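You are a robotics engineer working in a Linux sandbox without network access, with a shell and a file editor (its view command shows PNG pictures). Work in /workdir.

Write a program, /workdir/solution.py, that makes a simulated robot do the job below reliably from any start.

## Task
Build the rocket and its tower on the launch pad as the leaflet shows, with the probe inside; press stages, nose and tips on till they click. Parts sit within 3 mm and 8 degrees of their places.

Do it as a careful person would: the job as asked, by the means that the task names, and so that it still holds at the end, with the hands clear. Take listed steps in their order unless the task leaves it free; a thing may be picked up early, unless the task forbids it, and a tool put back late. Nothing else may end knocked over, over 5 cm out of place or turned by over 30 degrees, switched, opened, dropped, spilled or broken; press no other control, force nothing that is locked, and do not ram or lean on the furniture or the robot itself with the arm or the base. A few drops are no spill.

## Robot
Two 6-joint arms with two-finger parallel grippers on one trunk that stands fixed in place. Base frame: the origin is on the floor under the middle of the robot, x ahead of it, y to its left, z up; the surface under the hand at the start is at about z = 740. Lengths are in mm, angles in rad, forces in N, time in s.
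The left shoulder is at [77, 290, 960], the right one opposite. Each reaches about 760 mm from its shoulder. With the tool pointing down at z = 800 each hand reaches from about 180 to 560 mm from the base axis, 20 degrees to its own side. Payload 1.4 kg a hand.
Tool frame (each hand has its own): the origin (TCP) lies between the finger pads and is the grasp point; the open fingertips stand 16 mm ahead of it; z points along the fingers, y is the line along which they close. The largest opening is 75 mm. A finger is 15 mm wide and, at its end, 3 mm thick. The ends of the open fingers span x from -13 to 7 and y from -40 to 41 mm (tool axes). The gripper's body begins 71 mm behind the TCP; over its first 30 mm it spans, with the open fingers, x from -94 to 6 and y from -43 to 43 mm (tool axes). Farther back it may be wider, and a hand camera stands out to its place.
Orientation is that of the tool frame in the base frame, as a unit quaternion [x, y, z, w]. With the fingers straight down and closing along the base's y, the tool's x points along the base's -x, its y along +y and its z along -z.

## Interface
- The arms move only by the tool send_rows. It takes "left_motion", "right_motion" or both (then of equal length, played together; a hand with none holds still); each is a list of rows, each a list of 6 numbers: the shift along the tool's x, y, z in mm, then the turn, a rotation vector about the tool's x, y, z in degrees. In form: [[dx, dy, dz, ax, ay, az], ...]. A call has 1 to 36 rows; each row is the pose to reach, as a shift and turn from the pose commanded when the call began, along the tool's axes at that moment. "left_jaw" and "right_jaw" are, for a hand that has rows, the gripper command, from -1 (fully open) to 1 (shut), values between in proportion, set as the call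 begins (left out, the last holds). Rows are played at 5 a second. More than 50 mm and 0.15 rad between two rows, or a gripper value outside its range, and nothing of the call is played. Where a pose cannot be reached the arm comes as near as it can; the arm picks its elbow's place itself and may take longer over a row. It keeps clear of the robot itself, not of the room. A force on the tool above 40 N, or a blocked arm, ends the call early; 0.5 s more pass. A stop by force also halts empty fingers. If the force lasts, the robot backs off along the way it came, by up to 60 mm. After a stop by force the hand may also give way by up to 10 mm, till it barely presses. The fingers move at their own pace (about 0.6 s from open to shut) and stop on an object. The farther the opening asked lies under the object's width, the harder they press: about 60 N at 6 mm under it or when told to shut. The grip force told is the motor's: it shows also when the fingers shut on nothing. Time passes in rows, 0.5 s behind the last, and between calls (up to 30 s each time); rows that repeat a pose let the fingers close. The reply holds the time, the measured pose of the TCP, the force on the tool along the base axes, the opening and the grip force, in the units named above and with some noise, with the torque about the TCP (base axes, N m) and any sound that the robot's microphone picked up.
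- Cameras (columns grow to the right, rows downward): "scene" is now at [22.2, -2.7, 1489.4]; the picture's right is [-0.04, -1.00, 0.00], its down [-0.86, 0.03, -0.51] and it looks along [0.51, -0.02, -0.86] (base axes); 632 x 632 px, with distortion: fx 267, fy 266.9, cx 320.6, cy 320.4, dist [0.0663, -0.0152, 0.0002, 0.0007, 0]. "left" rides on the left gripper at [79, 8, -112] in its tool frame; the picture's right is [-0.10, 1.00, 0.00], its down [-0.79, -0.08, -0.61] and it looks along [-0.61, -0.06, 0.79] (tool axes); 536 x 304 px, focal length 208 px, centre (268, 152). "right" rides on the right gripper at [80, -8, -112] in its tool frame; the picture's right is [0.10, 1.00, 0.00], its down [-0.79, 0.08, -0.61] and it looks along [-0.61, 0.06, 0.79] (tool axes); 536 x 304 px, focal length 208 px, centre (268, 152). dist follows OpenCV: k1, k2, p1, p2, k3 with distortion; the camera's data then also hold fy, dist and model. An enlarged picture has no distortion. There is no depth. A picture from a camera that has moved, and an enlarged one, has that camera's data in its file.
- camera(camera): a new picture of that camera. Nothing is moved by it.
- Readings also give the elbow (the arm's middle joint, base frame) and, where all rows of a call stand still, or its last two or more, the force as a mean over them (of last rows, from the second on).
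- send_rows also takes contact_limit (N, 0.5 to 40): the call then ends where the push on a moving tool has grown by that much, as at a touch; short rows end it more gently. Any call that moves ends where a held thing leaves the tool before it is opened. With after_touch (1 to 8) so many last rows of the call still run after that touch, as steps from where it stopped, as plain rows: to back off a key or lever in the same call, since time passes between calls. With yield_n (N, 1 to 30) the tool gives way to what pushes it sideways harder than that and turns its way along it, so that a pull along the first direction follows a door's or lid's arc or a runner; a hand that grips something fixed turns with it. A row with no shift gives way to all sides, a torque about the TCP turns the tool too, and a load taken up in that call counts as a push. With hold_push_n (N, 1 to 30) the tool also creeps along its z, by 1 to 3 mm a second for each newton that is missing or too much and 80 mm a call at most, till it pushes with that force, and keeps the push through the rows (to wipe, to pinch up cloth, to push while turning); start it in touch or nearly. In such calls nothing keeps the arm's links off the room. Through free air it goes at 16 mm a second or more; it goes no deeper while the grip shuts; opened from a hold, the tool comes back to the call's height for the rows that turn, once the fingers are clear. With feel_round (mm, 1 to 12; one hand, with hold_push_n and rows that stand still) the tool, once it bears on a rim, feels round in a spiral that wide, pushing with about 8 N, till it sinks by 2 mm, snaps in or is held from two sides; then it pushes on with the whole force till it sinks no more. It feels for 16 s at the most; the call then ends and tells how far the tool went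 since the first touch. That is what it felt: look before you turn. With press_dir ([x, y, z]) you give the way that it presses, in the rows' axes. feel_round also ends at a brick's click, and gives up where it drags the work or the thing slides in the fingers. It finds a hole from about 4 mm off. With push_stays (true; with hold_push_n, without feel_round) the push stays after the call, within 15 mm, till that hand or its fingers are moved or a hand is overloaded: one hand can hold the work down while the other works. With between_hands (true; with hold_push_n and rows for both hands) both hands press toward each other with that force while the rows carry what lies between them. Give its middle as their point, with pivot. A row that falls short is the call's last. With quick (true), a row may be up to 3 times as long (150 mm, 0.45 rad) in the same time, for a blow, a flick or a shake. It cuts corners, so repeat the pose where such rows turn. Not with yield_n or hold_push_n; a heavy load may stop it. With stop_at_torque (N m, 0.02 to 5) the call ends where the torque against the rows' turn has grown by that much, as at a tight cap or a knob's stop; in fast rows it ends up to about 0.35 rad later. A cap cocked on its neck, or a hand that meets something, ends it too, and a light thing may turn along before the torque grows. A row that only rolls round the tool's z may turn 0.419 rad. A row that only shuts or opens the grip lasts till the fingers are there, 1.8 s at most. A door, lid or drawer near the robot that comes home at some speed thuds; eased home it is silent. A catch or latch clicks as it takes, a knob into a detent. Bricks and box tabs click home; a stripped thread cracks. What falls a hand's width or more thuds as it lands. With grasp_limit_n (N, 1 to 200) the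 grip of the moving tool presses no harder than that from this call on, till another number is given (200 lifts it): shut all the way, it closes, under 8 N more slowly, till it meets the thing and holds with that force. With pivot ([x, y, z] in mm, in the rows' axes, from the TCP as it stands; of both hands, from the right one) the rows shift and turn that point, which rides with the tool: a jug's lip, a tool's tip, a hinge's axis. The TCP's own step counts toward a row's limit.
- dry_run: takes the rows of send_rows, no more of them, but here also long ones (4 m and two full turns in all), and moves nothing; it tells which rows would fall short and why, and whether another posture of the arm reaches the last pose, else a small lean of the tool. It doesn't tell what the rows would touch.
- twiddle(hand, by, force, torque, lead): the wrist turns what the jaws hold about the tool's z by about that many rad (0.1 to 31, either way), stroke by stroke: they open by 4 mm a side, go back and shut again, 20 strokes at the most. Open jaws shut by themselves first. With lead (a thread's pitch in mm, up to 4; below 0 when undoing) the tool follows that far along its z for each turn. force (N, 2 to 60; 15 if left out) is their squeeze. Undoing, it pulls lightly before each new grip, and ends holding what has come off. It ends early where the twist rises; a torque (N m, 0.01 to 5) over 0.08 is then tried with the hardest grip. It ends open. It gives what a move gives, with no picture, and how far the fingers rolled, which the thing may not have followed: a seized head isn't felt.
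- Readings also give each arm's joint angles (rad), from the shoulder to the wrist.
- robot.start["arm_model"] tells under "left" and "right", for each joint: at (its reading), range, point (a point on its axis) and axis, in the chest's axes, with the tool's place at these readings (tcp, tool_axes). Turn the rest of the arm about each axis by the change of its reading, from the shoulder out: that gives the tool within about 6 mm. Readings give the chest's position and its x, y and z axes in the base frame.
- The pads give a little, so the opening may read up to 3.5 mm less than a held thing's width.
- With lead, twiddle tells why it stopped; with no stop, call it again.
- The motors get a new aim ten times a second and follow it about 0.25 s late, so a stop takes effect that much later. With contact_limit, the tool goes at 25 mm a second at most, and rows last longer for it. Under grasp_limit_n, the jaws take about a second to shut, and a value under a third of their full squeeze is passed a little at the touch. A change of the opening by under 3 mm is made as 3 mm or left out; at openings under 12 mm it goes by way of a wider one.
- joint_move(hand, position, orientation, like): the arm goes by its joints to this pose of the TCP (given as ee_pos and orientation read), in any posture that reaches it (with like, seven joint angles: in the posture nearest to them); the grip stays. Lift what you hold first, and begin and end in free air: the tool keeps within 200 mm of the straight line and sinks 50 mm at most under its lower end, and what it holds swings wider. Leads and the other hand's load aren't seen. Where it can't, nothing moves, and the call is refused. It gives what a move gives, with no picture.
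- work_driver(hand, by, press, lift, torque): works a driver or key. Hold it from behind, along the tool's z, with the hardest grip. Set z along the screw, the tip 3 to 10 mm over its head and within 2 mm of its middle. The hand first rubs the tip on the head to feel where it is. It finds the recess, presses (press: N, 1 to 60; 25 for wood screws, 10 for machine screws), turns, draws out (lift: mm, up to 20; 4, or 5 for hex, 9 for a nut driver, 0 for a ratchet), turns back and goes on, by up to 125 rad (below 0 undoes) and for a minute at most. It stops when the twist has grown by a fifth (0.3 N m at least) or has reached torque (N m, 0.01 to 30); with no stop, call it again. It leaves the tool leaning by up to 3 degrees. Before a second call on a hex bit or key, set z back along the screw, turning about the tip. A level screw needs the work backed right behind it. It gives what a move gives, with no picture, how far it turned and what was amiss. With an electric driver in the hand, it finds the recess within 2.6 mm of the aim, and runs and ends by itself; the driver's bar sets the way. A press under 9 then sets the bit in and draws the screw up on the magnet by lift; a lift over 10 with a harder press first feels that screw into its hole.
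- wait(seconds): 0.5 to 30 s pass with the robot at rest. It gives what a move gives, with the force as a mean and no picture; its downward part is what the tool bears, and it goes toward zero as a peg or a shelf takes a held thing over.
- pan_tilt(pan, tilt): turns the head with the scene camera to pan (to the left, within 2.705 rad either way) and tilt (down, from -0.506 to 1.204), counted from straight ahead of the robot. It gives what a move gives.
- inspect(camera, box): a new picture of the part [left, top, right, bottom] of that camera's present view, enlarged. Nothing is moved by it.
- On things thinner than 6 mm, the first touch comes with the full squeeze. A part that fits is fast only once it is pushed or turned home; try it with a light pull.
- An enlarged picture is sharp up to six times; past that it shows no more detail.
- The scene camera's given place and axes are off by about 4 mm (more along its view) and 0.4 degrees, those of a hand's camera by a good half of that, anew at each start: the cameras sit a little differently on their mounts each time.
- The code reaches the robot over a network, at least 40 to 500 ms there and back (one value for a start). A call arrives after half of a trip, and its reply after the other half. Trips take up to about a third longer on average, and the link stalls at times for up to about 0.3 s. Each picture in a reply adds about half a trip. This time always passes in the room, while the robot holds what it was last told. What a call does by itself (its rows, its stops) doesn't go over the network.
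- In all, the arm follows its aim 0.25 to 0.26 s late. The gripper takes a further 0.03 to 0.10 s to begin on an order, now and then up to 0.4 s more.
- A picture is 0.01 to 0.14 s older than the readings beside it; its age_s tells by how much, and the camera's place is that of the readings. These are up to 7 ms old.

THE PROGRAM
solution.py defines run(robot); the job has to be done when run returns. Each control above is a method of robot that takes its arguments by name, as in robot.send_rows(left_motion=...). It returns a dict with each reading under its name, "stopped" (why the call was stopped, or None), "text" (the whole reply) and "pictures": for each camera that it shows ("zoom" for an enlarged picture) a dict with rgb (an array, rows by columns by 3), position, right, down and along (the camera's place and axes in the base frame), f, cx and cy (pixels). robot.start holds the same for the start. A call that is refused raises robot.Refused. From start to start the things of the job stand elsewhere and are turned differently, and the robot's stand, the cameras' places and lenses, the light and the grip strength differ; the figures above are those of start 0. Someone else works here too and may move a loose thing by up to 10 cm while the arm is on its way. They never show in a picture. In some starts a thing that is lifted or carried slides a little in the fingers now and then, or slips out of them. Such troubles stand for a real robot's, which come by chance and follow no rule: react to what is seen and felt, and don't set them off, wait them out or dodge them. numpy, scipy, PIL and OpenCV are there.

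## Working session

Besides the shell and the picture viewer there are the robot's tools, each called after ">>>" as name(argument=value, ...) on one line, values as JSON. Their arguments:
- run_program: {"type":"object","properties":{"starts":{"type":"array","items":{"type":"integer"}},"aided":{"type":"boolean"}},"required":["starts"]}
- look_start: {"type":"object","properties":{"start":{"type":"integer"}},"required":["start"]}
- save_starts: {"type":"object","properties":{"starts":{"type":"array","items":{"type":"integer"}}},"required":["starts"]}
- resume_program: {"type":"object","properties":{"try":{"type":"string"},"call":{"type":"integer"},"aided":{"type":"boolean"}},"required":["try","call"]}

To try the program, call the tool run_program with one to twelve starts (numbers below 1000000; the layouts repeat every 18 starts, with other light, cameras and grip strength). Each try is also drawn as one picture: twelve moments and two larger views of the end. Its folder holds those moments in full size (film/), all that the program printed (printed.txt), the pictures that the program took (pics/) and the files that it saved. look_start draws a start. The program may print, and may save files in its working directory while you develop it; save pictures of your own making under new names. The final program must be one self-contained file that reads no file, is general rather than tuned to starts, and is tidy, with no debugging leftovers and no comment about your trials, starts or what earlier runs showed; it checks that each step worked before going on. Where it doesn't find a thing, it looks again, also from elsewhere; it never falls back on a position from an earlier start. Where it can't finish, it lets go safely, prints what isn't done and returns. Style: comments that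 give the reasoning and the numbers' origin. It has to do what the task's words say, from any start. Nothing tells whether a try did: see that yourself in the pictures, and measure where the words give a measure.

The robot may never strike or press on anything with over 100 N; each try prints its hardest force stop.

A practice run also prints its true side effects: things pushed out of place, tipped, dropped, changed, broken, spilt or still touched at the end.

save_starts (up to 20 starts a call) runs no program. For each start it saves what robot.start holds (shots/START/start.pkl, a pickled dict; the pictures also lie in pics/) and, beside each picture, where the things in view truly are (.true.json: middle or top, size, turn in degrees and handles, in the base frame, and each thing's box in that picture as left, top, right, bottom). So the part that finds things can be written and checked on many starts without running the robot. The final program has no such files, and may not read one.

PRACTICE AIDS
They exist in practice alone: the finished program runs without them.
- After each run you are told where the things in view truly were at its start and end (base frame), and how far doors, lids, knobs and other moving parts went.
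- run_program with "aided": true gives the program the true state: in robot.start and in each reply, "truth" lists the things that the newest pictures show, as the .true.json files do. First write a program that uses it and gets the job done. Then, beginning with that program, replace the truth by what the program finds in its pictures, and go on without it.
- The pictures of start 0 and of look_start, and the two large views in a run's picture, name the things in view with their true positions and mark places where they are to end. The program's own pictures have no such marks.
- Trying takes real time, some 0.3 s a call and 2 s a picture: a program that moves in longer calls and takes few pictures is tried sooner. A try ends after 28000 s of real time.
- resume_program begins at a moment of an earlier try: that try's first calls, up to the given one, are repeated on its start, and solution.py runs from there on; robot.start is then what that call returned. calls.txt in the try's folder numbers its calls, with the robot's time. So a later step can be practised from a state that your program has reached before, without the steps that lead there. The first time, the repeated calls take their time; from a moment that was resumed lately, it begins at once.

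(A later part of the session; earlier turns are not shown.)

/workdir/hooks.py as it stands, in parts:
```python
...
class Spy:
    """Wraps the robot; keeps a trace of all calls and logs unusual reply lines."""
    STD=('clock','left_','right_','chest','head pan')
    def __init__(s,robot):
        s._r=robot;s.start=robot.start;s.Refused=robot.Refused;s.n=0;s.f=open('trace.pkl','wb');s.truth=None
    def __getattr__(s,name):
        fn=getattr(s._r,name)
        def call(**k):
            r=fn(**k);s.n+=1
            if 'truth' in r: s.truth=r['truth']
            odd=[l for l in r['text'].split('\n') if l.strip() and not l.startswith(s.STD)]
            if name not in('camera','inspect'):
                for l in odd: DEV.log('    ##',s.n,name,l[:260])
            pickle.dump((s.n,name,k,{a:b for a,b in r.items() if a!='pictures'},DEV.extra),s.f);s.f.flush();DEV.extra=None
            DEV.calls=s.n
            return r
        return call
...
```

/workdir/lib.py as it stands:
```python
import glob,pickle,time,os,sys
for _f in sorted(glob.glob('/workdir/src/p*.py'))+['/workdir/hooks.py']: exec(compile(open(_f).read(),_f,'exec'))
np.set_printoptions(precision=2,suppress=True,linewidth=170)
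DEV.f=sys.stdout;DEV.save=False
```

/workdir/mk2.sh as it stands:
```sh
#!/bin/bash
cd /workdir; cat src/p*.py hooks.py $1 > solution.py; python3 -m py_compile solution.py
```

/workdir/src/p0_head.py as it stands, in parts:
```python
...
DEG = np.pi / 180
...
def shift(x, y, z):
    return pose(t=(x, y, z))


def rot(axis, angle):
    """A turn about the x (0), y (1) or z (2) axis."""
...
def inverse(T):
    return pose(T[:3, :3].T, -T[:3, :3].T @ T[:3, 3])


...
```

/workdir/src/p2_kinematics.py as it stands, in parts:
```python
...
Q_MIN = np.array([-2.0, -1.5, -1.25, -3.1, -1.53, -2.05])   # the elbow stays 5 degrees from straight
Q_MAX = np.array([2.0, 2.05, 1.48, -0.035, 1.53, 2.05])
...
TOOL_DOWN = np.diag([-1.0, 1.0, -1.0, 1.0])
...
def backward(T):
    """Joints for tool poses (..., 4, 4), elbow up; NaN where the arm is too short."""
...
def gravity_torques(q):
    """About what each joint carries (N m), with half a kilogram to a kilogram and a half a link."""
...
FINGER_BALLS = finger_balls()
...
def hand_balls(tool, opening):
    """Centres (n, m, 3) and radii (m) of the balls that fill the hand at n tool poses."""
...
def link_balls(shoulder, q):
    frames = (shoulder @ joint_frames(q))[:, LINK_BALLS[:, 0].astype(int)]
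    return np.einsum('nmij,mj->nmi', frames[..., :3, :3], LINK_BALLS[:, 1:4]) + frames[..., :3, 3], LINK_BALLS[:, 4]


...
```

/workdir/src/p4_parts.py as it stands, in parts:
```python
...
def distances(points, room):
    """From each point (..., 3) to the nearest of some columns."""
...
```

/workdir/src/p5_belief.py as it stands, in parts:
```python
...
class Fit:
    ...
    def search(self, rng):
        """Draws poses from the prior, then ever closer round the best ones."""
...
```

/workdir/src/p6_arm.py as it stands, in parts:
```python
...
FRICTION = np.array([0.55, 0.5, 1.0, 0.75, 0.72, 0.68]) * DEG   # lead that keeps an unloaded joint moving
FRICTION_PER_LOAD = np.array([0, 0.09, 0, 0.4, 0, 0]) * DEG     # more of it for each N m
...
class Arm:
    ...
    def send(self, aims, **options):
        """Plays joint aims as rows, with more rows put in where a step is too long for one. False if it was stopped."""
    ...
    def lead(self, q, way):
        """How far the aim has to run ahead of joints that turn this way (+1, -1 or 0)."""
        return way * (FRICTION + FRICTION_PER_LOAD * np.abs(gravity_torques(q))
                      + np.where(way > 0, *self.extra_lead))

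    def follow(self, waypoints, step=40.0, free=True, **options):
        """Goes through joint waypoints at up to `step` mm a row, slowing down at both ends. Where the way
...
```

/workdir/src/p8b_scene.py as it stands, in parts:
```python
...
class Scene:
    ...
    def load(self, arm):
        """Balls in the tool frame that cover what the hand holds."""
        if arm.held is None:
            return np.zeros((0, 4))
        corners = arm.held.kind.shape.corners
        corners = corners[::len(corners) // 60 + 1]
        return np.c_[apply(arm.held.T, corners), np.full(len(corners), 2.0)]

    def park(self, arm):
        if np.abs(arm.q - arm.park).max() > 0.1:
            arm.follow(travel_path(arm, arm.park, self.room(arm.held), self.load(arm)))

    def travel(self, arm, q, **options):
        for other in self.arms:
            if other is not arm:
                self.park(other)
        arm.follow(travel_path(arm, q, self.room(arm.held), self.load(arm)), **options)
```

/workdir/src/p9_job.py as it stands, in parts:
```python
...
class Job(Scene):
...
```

```bash
cd /workdir && cat > t31.py <<'EOF'
from lib import *
import pickle,re,collections
out=pickle.load(open('runs/019_start1/body.pkl','rb'))
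print(collections.Counter(re.sub(r'[\d.]+','#',t)[:150] for *_,t in out).most_common(14))
rows=[]
for side,A,B,t in out:
    m=re.search(r"row 2: the arm would meet the robot's body; short by ([\d.]+) mm and ([\d.]+)",t)
    if m and 'row 1' not in t:
        T=shift(float(m[1]),0,0)@B
        c,r=hand_balls(T[None],75);c=c[0]
        q=backward(inverse(shift(60,300*side,960))@T)
        k=(c[:,0]-r).argmin()
        lc,lr=link_balls(shift(60,300*side,960),q[None]);lc=lc[0][:9];lr=lr[:9];j=(lc[:,0]-lr).argmin()
        rows.append((side,*T[:3,3],float(m[2]),k-2*len(FINGER_BALLS),c[k,0]-r[k],c[k,1],c[k,2],j,lc[j,0]-lr[j],lc[j,1],lc[j,2]))
rows=np.array(rows);np.set_printoptions(precision=0,suppress=True,linewidth=200)
print(len(rows))
im=np.full((500,1500,3),255,'u1')
for r in rows:
    col=(255,0,0) if r[0]>0 else (0,0,255)
    cv2.putText(im,'%d'%r[6],(int(750-r[7]*1.5),int(480-(r[8]-740)*1.2)),0,.38,col)
for y in range(-400,401,100): cv2.putText(im,str(y),(int(750-y*1.5),495),0,.4,(0,0,0))
for z in range(750,1150,50): cv2.putText(im,str(z),(0,int(480-(z-740)*1.2)),0,.4,(0,0,0))
cv2.imwrite('tmp/body.png',im)
EOF
OMP_NUM_THREADS=1 python3 t31.py
```

```text
[("left hand would fall short: row # (row #: the arm would meet the robot's body; short by # mm and # rad; no clear posture reaches the last pose from he", 195), ("right hand would fall short: row # (row #: the arm would meet the robot's body; short by # mm and # rad; no clear posture reaches the last pose from h", 191), ('left hand would fall short: row # (row #: joint # at its end (# is at the shoulder); short by # mm and # rad; no clear posture reaches the last pose f', 43), ('right hand would fall short: row # (row #: joint # at its end (# is at the shoulder); short by # mm and # rad; no clear posture reaches the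 last pose ', 43), ('every row is in reach', 39), ("left hand would fall short: row # (row #: the arm would meet the robot's body; short by # mm and # rad; another posture of the arm reaches the last po", 3), ('left hand would fall short: row # (row #: joint #, # at its end (# is at the shoulder); short by # mm and # rad; no clear posture reaches the last pos', 2), ('right hand would fall short: row # (row #: the arm would meet the other arm; short by # mm and # rad; no clear posture reaches the last pose from here', 2), ("right hand would fall short: row # (row #: the arm would meet the robot's body; short by # mm and # rad; another posture of the arm reaches the last p", 1), ('right hand would fall short: row # (row #: joint #, # at its end (# is at the shoulder); short by # mm and # rad; no clear posture reaches the last po', 1)]
390
```

View /workdir/tmp/body.png

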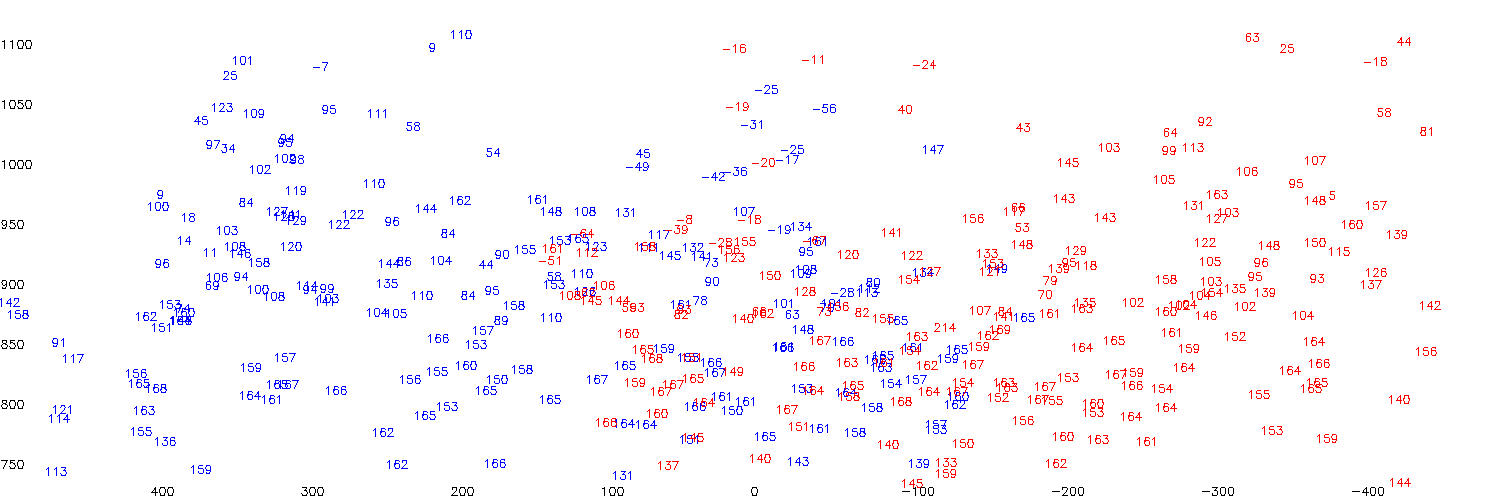

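```bash
cd /workdir && cat > t32.py <<'EOF'
from lib import *
import pickle,re
out=pickle.load(open('runs/019_start1/body.pkl','rb'))
C=[];I=[]
for side,A,B,t in out:
    m=re.search(r"row 2: the arm would meet the robot's body; short by ([\d.]+) mm and ([\d.]+)",t)
    if m and 'row 1' not in t:
        T=shift(float(m[1]),0,0)@B
        c,r=hand_balls(T[None],75);C.append(c[0]);I.append((side,*T[:3,3],float(m[2]),np.degrees(np.arctan2(-T[2,0],-T[2,2]))))
C=np.array(C);I=np.array(I)
np.set_printoptions(precision=1,suppress=True,linewidth=200)
for x0 in (150,165):
  for z1 in (860,880,900,920,940,960,980):
    d=(np.hypot(np.maximum(C[...,0]-x0,0),np.maximum(C[...,2]-z1,0))-r).min(1)
    print(x0,z1,np.percentile(d,[5,25,50,75,90,95,99]))
x0,z1=165,920
d=(np.hypot(np.maximum(C[...,0]-x0,0),np.maximum(C[...,2]-z1,0))-r).min(1)
for k in np.argsort(-d)[:16]: print(I[k],d[k])
EOF
OMP_NUM_THREADS=1 python3 t32.py
```

```text
150 860 [ -0.7   7.9  14.5  17.7  50.  102.7 115.1]
150 880 [-14.1   2.6  10.3  15.4  36.7  82.7  95.2]
150 900 [-15.   -3.9   7.7  15.1  21.6  62.8  77.8]
150 920 [-15.   -7.3   5.2  14.7  18.2  43.   62.3]
150 940 [-15.  -12.2   3.1  13.8  17.5  23.1  48.9]
150 960 [-15.  -15.    1.2  11.3  15.7  17.3  29.2]
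150 980 [-17.  -15.   -3.   10.8  15.5  17.   18.4]
165 860 [ -9.4  -3.    0.2   3.7  37.4 102.7 115.1]
165 880 [-15.   -4.2  -1.9   2.4  27.2  82.7  95.1]
165 900 [-15.   -8.3  -3.    0.2  15.6  62.7  75.1]
165 920 [-15.  -15.   -3.1  -0.1   4.2  42.8  55.1]
165 940 [-15.  -15.   -4.3  -0.6   2.9  22.9  40.7]
165 960 [-15.1 -15.   -6.6  -1.2   2.4   3.4  25. ]
165 980 [-17.  -15.   -8.4  -3.    0.7   2.3   9.3]
[  1.  260.  308.9 980.    0.   41.7] 78.42271378097826
[  1.  249.  396.7 980.    0.   45.1] 70.21737261959584
[  -1.   247.  -398.6  980.     0.    45.6] 69.06312578474626
[  1.  257.  193.7 980.    0.   49.5] 59.69046550455721
[  1.  280.  307.6 980.    0.   51.6] 54.542558900172594
[  1.  220.  407.7 980.    0.   41.9] 52.55851729203369
[ -1.  380.  -83.  760.    0.   68.6] 49.03550021323019
[  1.  234.  284.4 980.    0.   55.1] 45.05873230707118
[  1.   98.  -43.  980.    0.   47.2] 43.92663422587403
[  1.   96.  -70.4 980.    0.   45.7] 43.76226760103528
[  -1.   133.  -380.7  980.     0.    -0.4] 43.7187861731605
[  1.  110.   84.2 980.    0.   44. ] 43.58929033598516
[  1.  117.  209.2 980.    0.    2.1] 43.548805614479726
[  -1.   134.  -340.9  980.     0.     2.8] 43.483627675298486
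[  -1.   143.  -275.1  980.     0.    -2.9] 43.476371091110046
[  1.  167.  274.3 980.    0.   -4.1] 43.3680578878926
```

```bash
cd /workdir && cat >> t32.py <<'EOF'
print()
from scipy.optimize import minimize
def dist(p):
    room=np.array([[p[0]-200,0,0,200,480,0,p[1]]]+[[p[2],s*300,0,0,0,p[3],p[4]] for s in(1,-1)]+[[0,0,0,0,0,p[5],1600]])
    return (distances(C,room)-r).min(1)
for p0 in ([165,870,60,80,1040,40],[165,880,70,60,1060,60]):
    res=minimize(lambda p:np.sum(np.log1p((dist(p)/5)**2)*np.where(dist(p)>0,3,1)),p0,method='Powell');d=dist(res.x)
    print(res.x,res.fun,np.percentile(d,[5,25,50,75,90,95,99]))
for k in np.argsort(-d)[:14]: print(I[k],d[k])
EOF
OMP_NUM_THREADS=1 python3 t32.py | tail -17
```

```text
[ 166.   858.9   60.6   68.  1002.5   60.9] 278.00049170694143 [-15.   -4.7  -2.3  -0.1   1.3   1.9   4.3]
[ 166.   858.9   69.6   60.3 1008.2   60.9] 278.0451832234477 [-15.   -4.9  -2.2  -0.1   1.4   1.9   4. ]
[ -1.  380.  -83.  760.    0.   68.6] 48.19403076171875
[  -1.   190.  -188.1  980.     0.    33.6] 9.29022216796875
[ -1.   84.  162.4 900.    0.   35.1] 9.05211820100483
[  -1.   150.  -240.1  900.     0.    -9.4] 5.5096282958984375
[  -1.   333.  -209.1  760.     0.    69.1] 3.8305320739746094
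[  1.  151.  399.1 900.    0.   22.2] 3.6112917849892057
[  -1.   290.  -308.8  980.     0.    56.2] 2.913463592529297
[  1.  162.  217.4 900.    0.    6. ] 2.814393896805612
[  1.  219.  363.6 760.    0.  -19.6] 2.5384272525185025
[  -1.   217.  -241.9  760.     0.    -7.7] 2.4041499087685025
[  -1.   206.  -275.8  760.     0.   -10. ] 2.4027155825966275
[ -1.  296.  -20.7 820.    0.   44.1] 2.393035888671875
[  -1.   191.  -251.   900.     0.    26.7] 2.3393114993446744
[  1.  226.  409.4 760.    0.    3.4] 2.245168585526315
```

```bash
cd /workdir && cat > exp4.py <<'EOF'
def run(robot):
    job=Job(Spy(robot));out=[]
    rng=np.random.default_rng(1)
    for arm in job.arms: job.park(arm)
    for arm,(x,y,lean) in zip(job.arms,((470,-70,30),(400,-60,15))):
        q0=backward(inverse(arm.base)@shift(x,y,960)@rot(1,-lean*DEG)@TOOL_DOWN)
        job.travel(arm,q0)
        F=FRICTION+FRICTION_PER_LOAD*np.abs(gravity_torques(q0))
        signs=np.array([1,1,-1,1,1,1])
        for method in ('follow','d2','d1','slow','follow2'):
            for k in range(10):
                goal=q0+rng.normal(0,0.35*DEG,6)
                if method.startswith('follow'): arm.follow([goal],15.0)
                elif method=='d2':
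                    arm.send([goal+signs*F*a*(-1)**i for i,a in enumerate(np.linspace(1.7,0.7,14)) for _ in range(2)]+[goal])
                elif method=='d1':
                    arm.send([goal+signs*F*a*(-1)**i for i,a in enumerate(np.linspace(2.0,0.8,20))]+[goal])
                else:
                    way=np.sign(goal-arm.q);a=goal+arm.lead(goal,way)
                    arm.send([*np.linspace(arm.q+0.7*arm.lead(goal,way),a,8),a,a,goal])
                out.append((arm.name,method,goal,arm.q,F))
        job.park(arm)
    pickle.dump(out,open('dither.pkl','wb'))
EOF
sed -i "s/STD=('clock','left_','right_','chest','head pan')/STD=('clock','left_','right_','chest','head pan','left joints allow','right joints allow','heard','stopped')/" hooks.py; ./mk2.sh exp4.py
```

```text
(no output)
```

>>> run_program(starts=[1,2,3], aided=true)

```text
start 1: the program crashed; ended at 9 s after 2 calls; force stops 0; side effects: none; picture: runs/020_start1/film.png
truly, at the start (base frame, mm): rocket tail middle [572.0, 213.0, 774.0], turned 104.0 degrees; rocket fin middle [257.0, -30.0, 766.0], turned 3.0 degrees; rocket fin middle [259.0, -66.0, 766.0], turned 3.0 degrees; rocket fin middle [261.0, -102.0, 766.0], turned 3.0 degrees; rocket fin middle [262.0, -138.0, 766.0], turned 3.0 degrees; space probe middle [321.0, 286.0, 755.0], turned 7.0 degrees; side booster middle [591.0, 21.0, 777.0], turned 64.0 degrees; side booster middle [365.0, -322.0, 777.0], turned -29.0 degrees; side booster middle [465.0, -183.0, 777.0], turned 54.0 degrees; side booster middle [349.0, -235.0, 777.0], turned 104.0 degrees; launch tower middle [389.0, 141.0, 817.0], turned -123.0 degrees; tower arm middle [500.0, -271.0, 746.0], turned -80.0 degrees; lower tank middle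 [323.0, 206.0, 767.0], turned -141.0 degrees; tapered collar middle [483.0, 237.0, 755.0], turned 127.0 degrees; upper tank middle [367.0, 403.0, 759.0], turned -17.0 degrees; nose cone middle [579.0, -71.0, 758.0], turned -125.0 degrees
truly, at the end (base frame, mm): rocket tail middle [572.0, 213.0, 774.0], turned 104.0 degrees; rocket fin middle [257.0, -30.0, 766.0], turned 3.0 degrees; rocket fin middle [259.0, -66.0, 766.0], turned 3.0 degrees; rocket fin middle [261.0, -102.0, 766.0], turned 3.0 degrees; rocket fin middle [262.0, -138.0, 766.0], turned 3.0 degrees; space probe middle [321.0, 286.0, 755.0], turned 7.0 degrees; side booster middle [591.0, 21.0, 777.0], turned 64.0 degrees; side booster middle [365.0, -322.0, 777.0], turned -29.0 degrees; side booster middle [465.0, -183.0, 777.0], turned 54.0 degrees; side booster middle [349.0, -235.0, 777.0], turned 104.0 degrees; launch tower middle [389.0, 141.0, 817.0], turned -123.0 degrees; tower arm middle [500.0, -271.0, 746.0], turned -80.0 degrees; lower tank middle [323.0, 206.0, 767.0], turned -141.0 degrees; tapered collar middle [483.0, 237.0, 755.0], turned 127.0 degrees; upper tank middle [367.0, 403.0, 759.0], turned -17.0 degrees; nose cone middle [579.0, -71.0, 758.0], turned -125.0 degrees
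Traceback (most recent call last):
  File "solution.py", line 2136, in run
    job.travel(arm,q0)
    ~~~~~~~~~~^^^^^^^^
  File "solution.py", line 1698, in travel
    arm.follow(travel_path(arm, q, self.room(arm.held), self.load(arm)), **options)
               ~~~~~~~~~~~^^^^^^^^^^^^^^^^^^^^^^^^^^^^^^^^^^^^^^^^^^^^^
  File "solution.py", line 1277, in travel_path
    leave, arrive = [cost(arm.q, q) for q in ups], [cost(q, goal) for q in downs]
                                                    ~~~~^^^^^^^^^
  File "solution.py", line 1262, in cost
    n = int(np.abs(b - a) @ [500, 500, 400, 250, 180, 130] / 30) + 2
        ~~~^^^^^^^^^^^^^^^^^^^^^^^^^^^^^^^^^^^^^^^^^^^^^^^^^^^^^
ValueError: cannot convert float NaN to integer

start 2: the program crashed; ended at 8 s after 2 calls; force stops 0; side effects: none; picture: runs/020_start2/film.png
truly, at the start (base frame, mm): rocket tail middle [414.0, 274.0, 774.0], turned -117.0 degrees; rocket fin middle [388.0, 50.0, 766.0], turned 5.0 degrees; rocket fin middle [391.0, 14.0, 766.0], turned 5.0 degrees; rocket fin middle [395.0, -22.0, 766.0], turned 5.0 degrees; rocket fin middle [398.0, -58.0, 766.0], turned 5.0 degrees; space probe middle [571.0, 379.0, 755.0], turned -130.0 degrees; side booster middle [442.0, 187.0, 777.0], turned -172.0 degrees; side booster middle [478.0, -358.0, 777.0], turned -128.0 degrees; side booster middle [629.0, -155.0, 777.0], turned 139.0 degrees; side booster middle [439.0, -185.0, 777.0], turned 38.0 degrees; launch tower middle [604.0, 164.0, 817.0], turned -110.0 degrees; tower arm middle [514.0, -181.0, 746.0], turned -143.0 degrees; lower tank middle [579.0, 248.0, 767.0], turned 119.0 degrees; tapered collar middle [372.0, 355.0, 755.0], turned 100.0 degrees;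 upper tank middle [373.0, 174.0, 759.0], turned 162.0 degrees; nose cone middle [629.0, 362.0, 758.0], turned -114.0 degrees
truly, at the end (base frame, mm): rocket tail middle [414.0, 274.0, 774.0], turned -117.0 degrees; rocket fin middle [388.0, 50.0, 766.0], turned 5.0 degrees; rocket fin middle [391.0, 14.0, 766.0], turned 5.0 degrees; rocket fin middle [395.0, -22.0, 766.0], turned 5.0 degrees; rocket fin middle [398.0, -58.0, 766.0], turned 5.0 degrees; space probe middle [571.0, 379.0, 755.0], turned -130.0 degrees; side booster middle [442.0, 187.0, 777.0], turned -172.0 degrees; side booster middle [478.0, -358.0, 777.0], turned -128.0 degrees; side booster middle [629.0, -155.0, 777.0], turned 139.0 degrees; side booster middle [439.0, -185.0, 777.0], turned 38.0 degrees; launch tower middle [604.0, 164.0, 817.0], turned -110.0 degrees; tower arm middle [514.0, -181.0, 746.0], turned -143.0 degrees; lower tank middle [579.0, 248.0, 767.0], turned 119.0 degrees; tapered collar middle [372.0, 355.0, 755.0], turned 100.0 degrees; upper tank middle [373.0, 174.0, 759.0], turned 162.0 degrees; nose cone middle [629.0, 362.0, 758.0], turned -114.0 degrees
Traceback (most recent call last):
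  File "solution.py", line 2136, in run
    job.travel(arm,q0)
    ~~~~~~~~~~^^^^^^^^
  File "solution.py", line 1698, in travel
    arm.follow(travel_path(arm, q, self.room(arm.held), self.load(arm)), **options)
               ~~~~~~~~~~~^^^^^^^^^^^^^^^^^^^^^^^^^^^^^^^^^^^^^^^^^^^^^
  File "solution.py", line 1277, in travel_path
    leave, arrive = [cost(arm.q, q) for q in ups], [cost(q, goal) for q in downs]
                                                    ~~~~^^^^^^^^^
  File "solution.py", line 1262, in cost
    n = int(np.abs(b - a) @ [500, 500, 400, 250, 180, 130] / 30) + 2
        ~~~^^^^^^^^^^^^^^^^^^^^^^^^^^^^^^^^^^^^^^^^^^^^^^^^^^^^^
ValueError: cannot convert float NaN to integer

start 3: the program crashed; ended at 8 s after 2 calls; force stops 0; side effects: none; picture: runs/020_start3/film.png
truly, at the start (base frame, mm): rocket tail middle [393.0, 367.0, 774.0], turned 170.0 degrees; rocket fin middle [359.0, -21.0, 766.0], turned 9.0 degrees; rocket fin middle [365.0, -56.0, 766.0], turned 9.0 degrees; rocket fin middle [370.0, -92.0, 766.0], turned 9.0 degrees; rocket fin middle [376.0, -128.0, 766.0], turned 9.0 degrees; space probe middle [414.0, 128.0, 755.0], turned 142.0 degrees; side booster middle [428.0, -266.0, 777.0], turned 51.0 degrees; side booster middle [621.0, -9.0, 777.0], turned -119.0 degrees; side booster middle [357.0, -266.0, 777.0], turned 15.0 degrees; side booster middle [394.0, -332.0, 777.0], turned 106.0 degrees; launch tower middle [607.0, 119.0, 817.0], turned -114.0 degrees; tower arm middle [543.0, -222.0, 746.0], turned -34.0 degrees; lower tank middle [576.0, 392.0, 767.0], turned -126.0 degrees; tapered collar middle [320.0, 121.0, 755.0], turned -90.0 degrees; upper tank middle [628.0, 179.0, 759.0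], turned 27.0 degrees; nose cone middle [507.0, 156.0, 758.0], turned -142.0 degrees
truly, at the end (base frame, mm): rocket tail middle [393.0, 367.0, 774.0], turned 170.0 degrees; rocket fin middle [359.0, -21.0, 766.0], turned 9.0 degrees; rocket fin middle [365.0, -56.0, 766.0], turned 9.0 degrees; rocket fin middle [370.0, -92.0, 766.0], turned 9.0 degrees; rocket fin middle [376.0, -128.0, 766.0], turned 9.0 degrees; space probe middle [414.0, 128.0, 755.0], turned 142.0 degrees; side booster middle [428.0, -266.0, 777.0], turned 51.0 degrees; side booster middle [621.0, -9.0, 777.0], turned -119.0 degrees; side booster middle [357.0, -266.0, 777.0], turned 15.0 degrees; side booster middle [394.0, -332.0, 777.0], turned 106.0 degrees; launch tower middle [607.0, 119.0, 817.0], turned -114.0 degrees; tower arm middle [543.0, -222.0, 746.0], turned -34.0 degrees; lower tank middle [576.0, 392.0, 767.0], turned -126.0 degrees; tapered collar middle [320.0, 121.0, 755.0], turned -90.0 degrees; upper tank middle [628.0, 179.0, 759.0], turned 27.0 degrees; nose cone middle [507.0, 156.0, 758.0], turned -142.0 degrees
Traceback (most recent call last):
  File "solution.py", line 2136, in run
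    job.travel(arm,q0)
    ~~~~~~~~~~^^^^^^^^
  File "solution.py", line 1698, in travel
    arm.follow(travel_path(arm, q, self.room(arm.held), self.load(arm)), **options)
               ~~~~~~~~~~~^^^^^^^^^^^^^^^^^^^^^^^^^^^^^^^^^^^^^^^^^^^^^
  File "solution.py", line 1277, in travel_path
    leave, arrive = [cost(arm.q, q) for q in ups], [cost(q, goal) for q in downs]
                                                    ~~~~^^^^^^^^^
  File "solution.py", line 1262, in cost
    n = int(np.abs(b - a) @ [500, 500, 400, 250, 180, 130] / 30) + 2
        ~~~^^^^^^^^^^^^^^^^^^^^^^^^^^^^^^^^^^^^^^^^^^^^^^^^^^^^^
ValueError: cannot convert float NaN to integer
```

```bash
cd /workdir && cat > t33.py <<'EOF'
import pickle,sys,glob,numpy as np
np.set_printoptions(precision=2,suppress=True,linewidth=200,formatter={'float':lambda x:'%5.2f'%x})
D=np.pi/180
for f in sorted(glob.glob(f'runs/{sys.argv[1]}_*/dither.pkl')):
    out=pickle.load(open(f,'rb'))
    for arm in ('left','right'):
        for m in dict.fromkeys(o[1] for o in out):
            e=np.array([(o[3]-o[2])/D for o in out if o[0]==arm and o[1]==m])
            print(f[5:15],arm[0],'%-8s'%m,'mean',e.mean(0),'sd',e.std(0))
EOF
python3 t33.py 020
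```

```text
(no output)
```

```bash
cd /workdir && sed -i 's/((470,-70,30),(400,-60,15))/((440,-10,35),(390,-100,20))/; s/shift(x,y,960)/shift(x,y,935)/' exp4.py && ./mk2.sh exp4.py && OMP_NUM_THREADS=1 python3 -c "
from lib import *
for s,(x,y,lean) in zip((1,-1),((440,-10,35),(390,-100,20))):
    print(backward(inverse(shift(60,300*s,960))@shift(x,y,935)@rot(1,-lean*DEG)@TOOL_DOWN),Q_MIN,Q_MAX)"
```

```text
[-0.77  0.56 -0.24 -0.79  0.41  0.67] [-2.   -1.5  -1.25 -3.1  -1.53 -2.05] [ 2.    2.05  1.48 -0.04  1.53  2.05]
[ 0.57  0.31  0.06 -0.67 -0.18 -0.54] [-2.   -1.5  -1.25 -3.1  -1.53 -2.05] [ 2.    2.05  1.48 -0.04  1.53  2.05]
```

>>> run_program(starts=[1,2,3], aided=true)

```text
start 1: the program ran to its end; ended at 388 s after 106 calls; force stops 0; side effects: none; picture: runs/021_start1/film.png
truly, at the start (base frame, mm): rocket tail middle [572.0, 213.0, 774.0], turned 104.0 degrees; rocket fin middle [257.0, -30.0, 766.0], turned 3.0 degrees; rocket fin middle [259.0, -66.0, 766.0], turned 3.0 degrees; rocket fin middle [261.0, -102.0, 766.0], turned 3.0 degrees; rocket fin middle [262.0, -138.0, 766.0], turned 3.0 degrees; space probe middle [321.0, 286.0, 755.0], turned 7.0 degrees; side booster middle [591.0, 21.0, 777.0], turned 64.0 degrees; side booster middle [365.0, -322.0, 777.0], turned -29.0 degrees; side booster middle [465.0, -183.0, 777.0], turned 54.0 degrees; side booster middle [349.0, -235.0, 777.0], turned 104.0 degrees; launch tower middle [389.0, 141.0, 817.0], turned -123.0 degrees; tower arm middle [500.0, -271.0, 746.0], turned -80.0 degrees; lower tank middle [323.0, 206.0, 767.0], turned -141.0 degrees; tapered collar middle [483.0, 237.0, 755.0], turned 127.0 degrees; upper tank middle [367.0, 403.0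, 759.0], turned -17.0 degrees; nose cone middle [579.0, -71.0, 758.0], turned -125.0 degrees
truly, at the end (base frame, mm): rocket tail middle [572.0, 213.0, 774.0], turned 104.0 degrees; rocket fin middle [257.0, -30.0, 766.0], turned 3.0 degrees; rocket fin middle [259.0, -66.0, 766.0], turned 3.0 degrees; rocket fin middle [261.0, -102.0, 766.0], turned 3.0 degrees; rocket fin middle [262.0, -138.0, 766.0], turned 3.0 degrees; space probe middle [321.0, 286.0, 755.0], turned 7.0 degrees; side booster middle [591.0, 21.0, 777.0], turned 64.0 degrees; side booster middle [365.0, -322.0, 777.0], turned -29.0 degrees; side booster middle [465.0, -183.0, 777.0], turned 54.0 degrees; side booster middle [349.0, -235.0, 777.0], turned 104.0 degrees; launch tower middle [389.0, 141.0, 817.0], turned -123.0 degrees; tower arm middle [500.0, -271.0, 746.0], turned -80.0 degrees; lower tank middle [323.0, 206.0, 767.0], turned -141.0 degrees; tapered collar middle [483.0, 237.0, 755.0], turned 127.0 degrees; upper tank middle [367.0, 403.0, 759.0], turned -17.0 degrees; nose cone middle [579.0, -71.0, 758.0], turned -125.0 degrees

start 2: the program ran to its end; ended at 370 s after 106 calls; force stops 0; side effects: none; picture: runs/021_start2/film.png
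truly, at the start (base frame, mm): rocket tail middle [414.0, 274.0, 774.0], turned -117.0 degrees; rocket fin middle [388.0, 50.0, 766.0], turned 5.0 degrees; rocket fin middle [391.0, 14.0, 766.0], turned 5.0 degrees; rocket fin middle [395.0, -22.0, 766.0], turned 5.0 degrees; rocket fin middle [398.0, -58.0, 766.0], turned 5.0 degrees; space probe middle [571.0, 379.0, 755.0], turned -130.0 degrees; side booster middle [442.0, 187.0, 777.0], turned -172.0 degrees; side booster middle [478.0, -358.0, 777.0], turned -128.0 degrees; side booster middle [629.0, -155.0, 777.0], turned 139.0 degrees; side booster middle [439.0, -185.0, 777.0], turned 38.0 degrees; launch tower middle [604.0, 164.0, 817.0], turned -110.0 degrees; tower arm middle [514.0, -181.0, 746.0], turned -143.0 degrees; lower tank middle [579.0, 248.0, 767.0], turned 119.0 degrees; tapered collar middle [372.0, 355.0, 755.0], turned 100.0 degrees; upper tank middle [373.0, 174.0, 759.0], turned 162.0 degrees; nose cone middle [629.0, 362.0, 758.0], turned -114.0 degrees
truly, at the end (base frame, mm): rocket tail middle [414.0, 274.0, 774.0], turned -117.0 degrees; rocket fin middle [388.0, 50.0, 766.0], turned 5.0 degrees; rocket fin middle [391.0, 14.0, 766.0], turned 5.0 degrees; rocket fin middle [395.0, -22.0, 766.0], turned 5.0 degrees; rocket fin middle [398.0, -58.0, 766.0], turned 5.0 degrees; space probe middle [571.0, 379.0, 755.0], turned -130.0 degrees; side booster middle [442.0, 187.0, 777.0], turned -172.0 degrees; side booster middle [478.0, -358.0, 777.0], turned -128.0 degrees; side booster middle [629.0, -155.0, 777.0], turned 139.0 degrees; side booster middle [439.0, -185.0, 777.0], turned 38.0 degrees; launch tower middle [604.0, 164.0, 817.0], turned -110.0 degrees; tower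 arm middle [514.0, -181.0, 746.0], turned -143.0 degrees; lower tank middle [579.0, 248.0, 767.0], turned 119.0 degrees; tapered collar middle [372.0, 355.0, 755.0], turned 100.0 degrees; upper tank middle [373.0, 174.0, 759.0], turned 162.0 degrees; nose cone middle [629.0, 362.0, 758.0], turned -114.0 degrees

start 3: the program ran to its end; ended at 367 s after 106 calls; force stops 0; side effects: none; picture: runs/021_start3/film.png
truly, at the start (base frame, mm): rocket tail middle [393.0, 367.0, 774.0], turned 170.0 degrees; rocket fin middle [359.0, -21.0, 766.0], turned 9.0 degrees; rocket fin middle [365.0, -56.0, 766.0], turned 9.0 degrees; rocket fin middle [370.0, -92.0, 766.0], turned 9.0 degrees; rocket fin middle [376.0, -128.0, 766.0], turned 9.0 degrees; space probe middle [414.0, 128.0, 755.0], turned 142.0 degrees; side booster middle [428.0, -266.0, 777.0], turned 51.0 degrees; side booster middle [621.0, -9.0, 777.0], turned -119.0 degrees; side booster middle [357.0, -266.0, 777.0], turned 15.0 degrees; side booster middle [394.0, -332.0, 777.0], turned 106.0 degrees; launch tower middle [607.0, 119.0, 817.0], turned -114.0 degrees; tower arm middle [543.0, -222.0, 746.0], turned -34.0 degrees; lower tank middle [576.0, 392.0, 767.0], turned -126.0 degrees; tapered collar middle [320.0, 121.0, 755.0], turned -90.0 degrees; upper tank middle [628.0, 179.0, 759.0], turned 27.0 degrees; nose cone middle [507.0, 156.0, 758.0], turned -142.0 degrees
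truly, at the end (base frame, mm): rocket tail middle [393.0, 367.0, 774.0], turned 170.0 degrees; rocket fin middle [359.0, -21.0, 766.0], turned 9.0 degrees; rocket fin middle [365.0, -56.0, 766.0], turned 9.0 degrees; rocket fin middle [370.0, -92.0, 766.0], turned 9.0 degrees; rocket fin middle [376.0, -128.0, 766.0], turned 9.0 degrees; space probe middle [414.0, 128.0, 755.0], turned 142.0 degrees; side booster middle [428.0, -266.0, 777.0], turned 51.0 degrees; side booster middle [621.0, -9.0, 777.0], turned -119.0 degrees; side booster middle [357.0, -266.0, 777.0], turned 15.0 degrees; side booster middle [394.0, -332.0, 777.0], turned 106.0 degrees; launch tower middle [607.0, 119.0, 817.0], turned -114.0 degrees; tower arm middle [543.0, -222.0, 746.0], turned -34.0 degrees; lower tank middle [576.0, 392.0, 767.0], turned -126.0 degrees; tapered collar middle [320.0, 121.0, 755.0], turned -90.0 degrees; upper tank middle [628.0, 179.0, 759.0], turned 27.0 degrees; nose cone middle [507.0, 156.0, 758.0], turned -142.0 degrees
```

```bash
cd /workdir && python3 t33.py 021
```

```text
021_start1 l follow   mean [ 0.10  0.13  0.08 -0.05 -0.06 -0.05] sd [ 0.16  0.17  0.39  0.25  0.24  0.13]
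021_start1 l d2       mean [ 0.03  0.28  0.15  0.05 -0.16 -0.01] sd [ 0.07  0.33  0.34  0.20  0.10  0.10]
021_start1 l d1       mean [-0.00  0.22  0.45 -0.04 -0.02  0.01] sd [ 0.12  0.17  0.41  0.29  0.23  0.16]
021_start1 l slow     mean [-0.03 -0.07  0.29 -0.01  0.02  0.02] sd [ 0.07  0.09  0.27  0.20  0.12  0.16]
021_start1 l follow2  mean [-0.03 -0.11  0.22 -0.06  0.01  0.00] sd [ 0.08  0.20  0.28  0.13  0.11  0.12]
021_start1 r follow   mean [-0.03  0.12  0.02 -0.02  0.12  0.06] sd [ 0.12  0.22  0.32  0.16  0.08  0.11]
021_start1 r d2       mean [ 0.05  0.11  0.26 -0.06  0.14 -0.01] sd [ 0.06  0.18  0.25  0.15  0.07  0.12]
021_start1 r d1       mean [ 0.05  0.10  0.21  0.03  0.09  0.01] sd [ 0.09  0.17  0.16  0.10  0.08  0.06]
021_start1 r slow     mean [ 0.08 -0.02  0.05  0.12 -0.08 -0.05] sd [ 0.12  0.19  0.17  0.16  0.12  0.11]
021_start1 r follow2  mean [ 0.08 -0.03 -0.01  0.09 -0.02 -0.10] sd [ 0.13  0.12  0.28  0.14  0.11  0.14]
021_start2 l follow   mean [ 0.02  0.06  0.07 -0.03 -0.10 -0.03] sd [ 0.09  0.19  0.24  0.19  0.16  0.08]
021_start2 l d2       mean [-0.02  0.25  0.14  0.09 -0.08  0.03] sd [ 0.06  0.15  0.30  0.16  0.06  0.08]
021_start2 l d1       mean [ 0.01  0.29  0.32  0.07 -0.07 -0.01] sd [ 0.07  0.21  0.26  0.17  0.18  0.16]
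021_start2 l slow     mean [-0.05  0.12 -0.12  0.06  0.06 -0.01] sd [ 0.07  0.16  0.37  0.20  0.14  0.15]
021_start2 l follow2  mean [-0.03 -0.07  0.16 -0.08  0.02  0.01] sd [ 0.10  0.14  0.18  0.14  0.13  0.10]
021_start2 r follow   mean [ 0.06  0.01  0.16 -0.06  0.01 -0.02] sd [ 0.09  0.17  0.24  0.25  0.07  0.12]
021_start2 r d2       mean [ 0.09  0.01  0.35 -0.05 -0.00 -0.09] sd [ 0.06  0.12  0.13  0.07  0.07  0.06]
021_start2 r d1       mean [ 0.06  0.19  0.19 -0.05  0.06  0.03] sd [ 0.07  0.19  0.13  0.12  0.10  0.12]
021_start2 r slow     mean [ 0.01  0.12 -0.03  0.15  0.03 -0.04] sd [ 0.09  0.15  0.16  0.22  0.15  0.15]
021_start2 r follow2  mean [-0.00  0.07 -0.02  0.01  0.00  0.01] sd [ 0.10  0.22  0.27  0.18  0.09  0.16]
021_start3 l follow   mean [ 0.08  0.08  0.01 -0.06 -0.04 -0.04] sd [ 0.09  0.16  0.18  0.30  0.15  0.10]
021_start3 l d2       mean [ 0.07  0.22  0.32 -0.06 -0.09 -0.05] sd [ 0.06  0.20  0.34  0.17  0.09  0.06]
021_start3 l d1       mean [ 0.08  0.32  0.28 -0.01 -0.10 -0.06] sd [ 0.13  0.21  0.39  0.18  0.21  0.12]
021_start3 l slow     mean [-0.02  0.06  0.00  0.19 -0.01 -0.04] sd [ 0.11  0.21  0.22  0.15  0.14  0.14]
021_start3 l follow2  mean [ 0.02  0.05  0.08  0.04 -0.04 -0.03] sd [ 0.07  0.13  0.46  0.27  0.10  0.12]
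021_start3 r follow   mean [ 0.02  0.09  0.05  0.08  0.05  0.02] sd [ 0.13  0.16  0.15  0.20  0.09  0.10]
021_start3 r d2       mean [-0.02  0.01  0.37 -0.14  0.11 -0.02] sd [ 0.12  0.10  0.15  0.14  0.04  0.08]
021_start3 r d1       mean [ 0.04  0.19  0.23  0.01  0.17  0.01] sd [ 0.07  0.10  0.23  0.15  0.16  0.10]
021_start3 r slow     mean [ 0.09 -0.10  0.05  0.09 -0.04 -0.08] sd [ 0.06  0.11  0.23  0.21  0.11  0.11]
021_start3 r follow2  mean [ 0.05 -0.02  0.03 -0.00 -0.02 -0.05] sd [ 0.14  0.19  0.36  0.12  0.14  0.13]
```

```bash
cd /workdir && for s in 2 3; do echo START $s; grep -v "found\|pic \|calib" runs/017_start$s/log.txt | awk '/hover/{h++;next} /slide/{n++;last=$0;next} {if(h)printf "      (%d hovers)\n",h; if(n)printf "      (%d slides) %s\n",n,last; h=0;n=0;print}' | cut -c1-135 | grep -v "lifted True\|gripped\|^    slid \[" | head -$((s==2?30:125)); done
```

```text
START 2
== step 0 pick tail left cost 0.59 lean 30 at [412. 270. 786.] seat short 0 t 71
== step 0 deliver tail left cost 0.43 lean 29 at [555. -22. 799.] seat short 0 t 83
      (18 hovers)
    landed [-2.7   2.56 13.85] [ 0.15  0.26 -0.08] F [0.8, -0.6, -0.1]
      (2 slides)     slide 4 [-0.46  0.42 -0.26] [-0.36 -0.3  -0.22] F [1.9, -1.0, 1.0]
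    left [-0.33  0.19  0.22] [-0.14 -0.23  0.15] F [-4.5, 3.4, -1.9]
== step 1 pick fin right cost 3.9 lean 38 at [396.   8. 775.] seat short 12 t 125
== step 1 deliver fin right cost 2.86 lean 38 at [599. -25. 801.] seat short 12 t 136
      (6 hovers)
    landed [-1.02 -0.18 39.12] [-0.2  -0.09 -0.97] F [2.2, 1.7, 0.5]
      (6 slides)     slide 4 [-2.34 -0.48 12.48] [-0.54  0.42 -0.98] F [1.8, 0.1, 2.0]
!! SETBACK the fin is not where it was let go
end 182
START 3
== step 0 pick tail left cost 0.46 lean 30 at [385. 368. 786.] seat short 0 t 68
== step 0 deliver tail left cost 0.28 lean 29 at [501. -65. 799.] seat short 0 t 79
      (5 hovers)
    landed [-0.84  0.48 11.29] [0.2  0.26 0.04] F [-0.3, 0.4, 0.2]
      (2 slides)     slide 4 [-0.36  0.89 -0.94] [-0.01  0.29 -0.03] F [1.5, -0.9, 3.5]
    left [-0.21  0.24  0.21] [-0.1  -0.12  0.05] F [0.7, -0.1, 0.7]
== step 1 pick fin right cost 1.68 lean 23 at [362. -19. 776.] seat short 0 t 104
== step 1 deliver fin right cost 0.86 lean 22 at [549. -69. 801.] seat short 0 t 116
      (5 hovers)
    landed [-0.05 -1.   36.85] [-0.27 -0.26  0.03] F [-2.4, -0.1, -1.5]
      (9 slides)     slide 4 [ 0.26 -1.13  0.  ] [-0.25 -0.34  0.05] F [3.4, 2.0, 3.9]
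    left [ 0.05 -0.17  0.78] [ 0.23  0.27 -0.36] F [-2.1, -1.7, -0.2]
== step 2 pick fin right cost 1.92 lean 23 at [368. -55. 776.] seat short 0 t 147
== step 2 deliver fin right cost 0.92 lean 22 at [504. -24. 802.] seat short 0 t 155
      (7 hovers)
    landed [ 0.13  1.11 38.53] [0.16 0.01 0.9 ] F [-0.7, 0.0, 0.2]
      (10 slides)     slide 6 [1.79 2.08 0.36] [ 0.35 -0.06  1.14] F [1.9, 0.5, 6.3]
    left [-0.02  0.4   1.24] [-0.54  0.02  1.22] F [4.2, 2.2, 1.7]
== step 3 pick fin right cost 2.32 lean 0 at [ 382. -126.  776.] seat short 0 t 191
== step 3 deliver fin right cost 1.39 lean -1 at [ 505. -115.  803.] seat short 0 t 200
      (9 hovers)
    landed [ 0.19 -1.29 36.87] [-1.02 -0.38 -0.44] F [-1.5, -0.8, -0.3]
      (8 slides)     slide 4 [ 2.71 -1.02  0.54] [-0.48 -1.21 -0.34] F [1.0, 1.0, 1.7]
    left [ 0.05 -0.3   1.13] [ 0.33  0.12 -0.56] F [0.5, -0.3, -0.2]
== step 4 pick fin right cost 7.46 lean 15 at [364. -92. 778.] table short 0.0 t 238
    slid 0.69 0.87 [ 0.42 -3.16  0.19  0.26  0.02  2.12]
== step 4 deliver fin right cost 7.11 lean 12 at [ 414. -576.  769.] table short 0.0 t 247
  put down [-0.21 -0.08  0.25 -0.49 -1.23  4.66] [0.2, 0.2, 5.2]
== step 4 pick fin right cost 0.7 lean 30 at [ 401. -586.  770.] seat short 0 t 262
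== step 4 deliver fin right cost 0.45 lean 30 at [454. -69. 802.] seat short 0 t 270
      (6 hovers)
    landed [ 1.33  0.4  36.3 ] [ 0.43 -0.83 -0.62] F [0.2, -0.6, 0.2]
      (8 slides)     slide 4 [ 1.94 -2.25  0.1 ] [ 0.44 -1.26 -0.34] F [-0.7, -1.0, 4.7]
    left [ 0.07 -0.24  0.63] [ 0.08  0.1  -0.56] F [-0.4, -0.3, -0.6]
== step 5 pick booster right cost 0.47 lean 30 at [ 419. -265.  804.] seat short 0 t 306
== step 5 deliver booster right cost 0.24 lean 31 at [535. -39. 818.] seat short 0 t 314
    !! stopped in row 17 (right hand): the force on the tool passed its limit at 40 N (the readings are from after the stop); the comma
!! SETBACK the right arm was stopped on its way
== step 5 deliver booster right cost 0.25 lean 31 at [536. -39. 818.] seat short 0 t 321
      (8 hovers)
    landed [-1.04 -0.39 15.58] [-0.84 -0.09  3.97] F [0.3, 1.0, 1.0]
      (3 slides)     slide 4 [-0.69  0.47 -0.98] [-0.81 -0.12  4.1 ] F [-1.8, 0.3, 2.1]
    slid 0.52 0.64 [ 2.01 -1.81 -0.01  1.5   1.61  0.25]
    left [ 0.16  0.04 -0.07] [-0.    0.13 -0.03] F [-0.6, 0.2, 0.1]
== step 6 pick booster right cost 0.72 lean 22 at [ 388. -335.  805.] seat short 0 t 350
== step 6 deliver booster right cost 0.56 lean 23 at [ 535. -100.  817.] seat short 0 t 359
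      (5 hovers)
    landed [-0.88  0.31 15.75] [ 0.63  0.69 -0.37] F [0.6, 0.7, 0.7]
      (3 slides)     slide 4 [-0.37 -0.84 -0.44] [ 0.55  0.62 -0.45] F [1.6, 0.5, 2.2]
    left [ 0.15  0.04 -0.05] [ 0.08 -0.05 -0.06] F [1.1, 1.2, 0.1]
== step 7 pick booster right cost 0.54 lean 22 at [ 351. -263.  805.] seat short 0 t 387
== step 7 deliver booster right cost 0.3 lean 23 at [469. -34. 817.] seat short 0 t 395
      (5 hovers)
    landed [-0.92 -0.94 16.41] [-0.26 -0.32 -2.13] F [0.5, 0.0, 0.0]
      (4 slides)     slide 4 [-1.04  0.47 -0.25] [-0.23 -0.23 -2.  ] F [0.8, 0.8, 2.0]
    left [ 0.04 -0.16 -0.08] [0.14 0.23 0.01] F [-1.3, -1.1, -0.5]
== step 8 pick booster left cost 1.8 lean 45 at [611.  -6. 803.] seat short 0 t 423
== step 8 deliver booster left cost 1.32 lean 46 at [ 467. -103.  815.] seat short 0 t 435
      (18 hovers)
    landed [-1.37 -0.96 15.72] [ 0.42  2.05 -0.82] F [-2.7, 3.6, 0.0]
      (2 slides)     slide 4 [-0.14  0.26 -0.3 ] [ 0.48  2.6  -0.7 ] F [1.0, -1.3, 5.1]
    left [ 0.26 -0.12  0.25] [-0.13  0.17  0.02] F [-4.3, 5.1, -1.5]
== step 9 pick tip right cost 0.96 lean 30 at [ 437. -391.  761.] seat short 0 t 482
== step 9 deliver tip right cost 0.27 lean 29 at [534. -39. 840.] seat short 0 t 494
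      (17 hovers)
    landed [0.34 0.21 7.88] [ 0.32  0.57 -0.51] F [1.1, 1.0, 1.4]
      (5 slides)     slide 11 [-0.55  1.47  3.18] [ 0.48  0.53 -0.29] F [-0.5, 0.6, 14.3]
      (5 hovers)
    landed [0.26 1.25 7.72] [ 0.44  0.24 -1.06] F [-4.1, -2.6, -0.8]
      (5 slides)     slide 11 [-0.95  1.65  3.27] [ 0.45 -0.04 -0.92] F [0.9, -0.2, 14.1]
      (14 hovers)
    landed [-1.2  -1.09  7.54] [-0.08  0.44 -0.31] F [0.2, 0.9, 0.6]
      (4 slides)     slide 11 [1.   2.39 3.67] [ 0.52 -0.43 -0.15] F [-0.2, 0.0, 14.4]
    slid 0.66 0.87 [ 1.88 -3.33 -0.03  0.34  0.13  0.02]
!! SETBACK the tip does not go in
== step 9 deliver tip right cost 10.33 lean 25 at [ 505. -360.  762.] table short 0.0 t 645
  put down [ 0.3  -0.13  0.27 -1.6   2.12 -0.09] [-0.3, 0.7, 2.4]
== step 9 pick tip right cost 0.89 lean 30 at [ 506. -357.  761.] seat short 0 t 657
== step 9 deliver tip right cost 0.28 lean 31 at [535. -38. 840.] seat short 0 t 664
      (4 hovers)
    landed [-0.29  0.21  8.  ] [-0.55 -0.03  1.13] F [-1.7, -0.8, 0.0]
      (4 slides)     slide 11 [0.61 1.76 3.22] [-0.1  -0.38  1.29] F [-0.6, -1.3, 13.8]
      (6 hovers)
    landed [0.27 1.07 8.31] [-0.07  0.04 -0.06] F [-4.1, -2.4, -0.6]
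      (5 slides)     slide 11 [-1.22  2.1   2.92] [-0.03  0.04  0.08] F [-1.1, -1.9, 14.2]
      (5 hovers)
    landed [-0.49 -1.12  7.37] [-0.31  0.1  -0.06] F [-3.0, -1.3, -1.3]
      (4 slides)     slide 11 [-0.12  1.36  3.52] [ 0.01 -0.15  0.16] F [-0.8, -0.5, 12.3]
!! SETBACK the tip does not go in
== step 9 deliver tip right cost 10.4 lean 30 at [ 506. -360.  762.] table short 0.0 t 775
  put down [ 0.31 -0.69  0.08  2.7   1.57 -0.21] [-1.2, 0.6, 1.1]
== step 9 pick tip right cost 0.89 lean 30 at [ 509. -360.  761.] seat short 0 t 788
== step 9 deliver tip right cost 0.26 lean 30 at [535. -38. 841.] seat short 0 t 795
      (5 hovers)
    landed [-0.3   0.2   8.12] [-0.54 -0.05 -1.99] F [-3.2, -1.2, 0.2]
      (5 slides)     slide 11 [-0.5   1.98  3.05] [-0.35 -0.23 -1.76] F [-1.9, -1.7, 12.8]
      (7 hovers)
    landed [0.65 0.54 7.98] [-0.16  0.51 -4.26] F [-3.9, -1.6, -0.7]
      (4 slides)     slide 11 [-1.46  1.95  3.28] [-0.24  0.73 -4.05] F [1.2, 0.7, 13.5]
      (18 hovers)
    landed [-0.25 -0.61  8.45] [-0.08 -0.05 -3.44] F [-3.2, -1.2, -0.1]
      (5 slides)     slide 11 [0.7  2.59 3.22] [ 0.4  -0.65 -3.21] F [0.2, 0.3, 13.8]
!! SETBACK the tip does not go in
== step 9 deliver tip right cost 10.31 lean 29 at [ 505. -360.  762.] table short 0.0 t 971
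  put down [ 0.01 -0.21 -0.07 -0.04  0.38 -0.23] [-0.8, -1.3, 1.6]
end 1005
```

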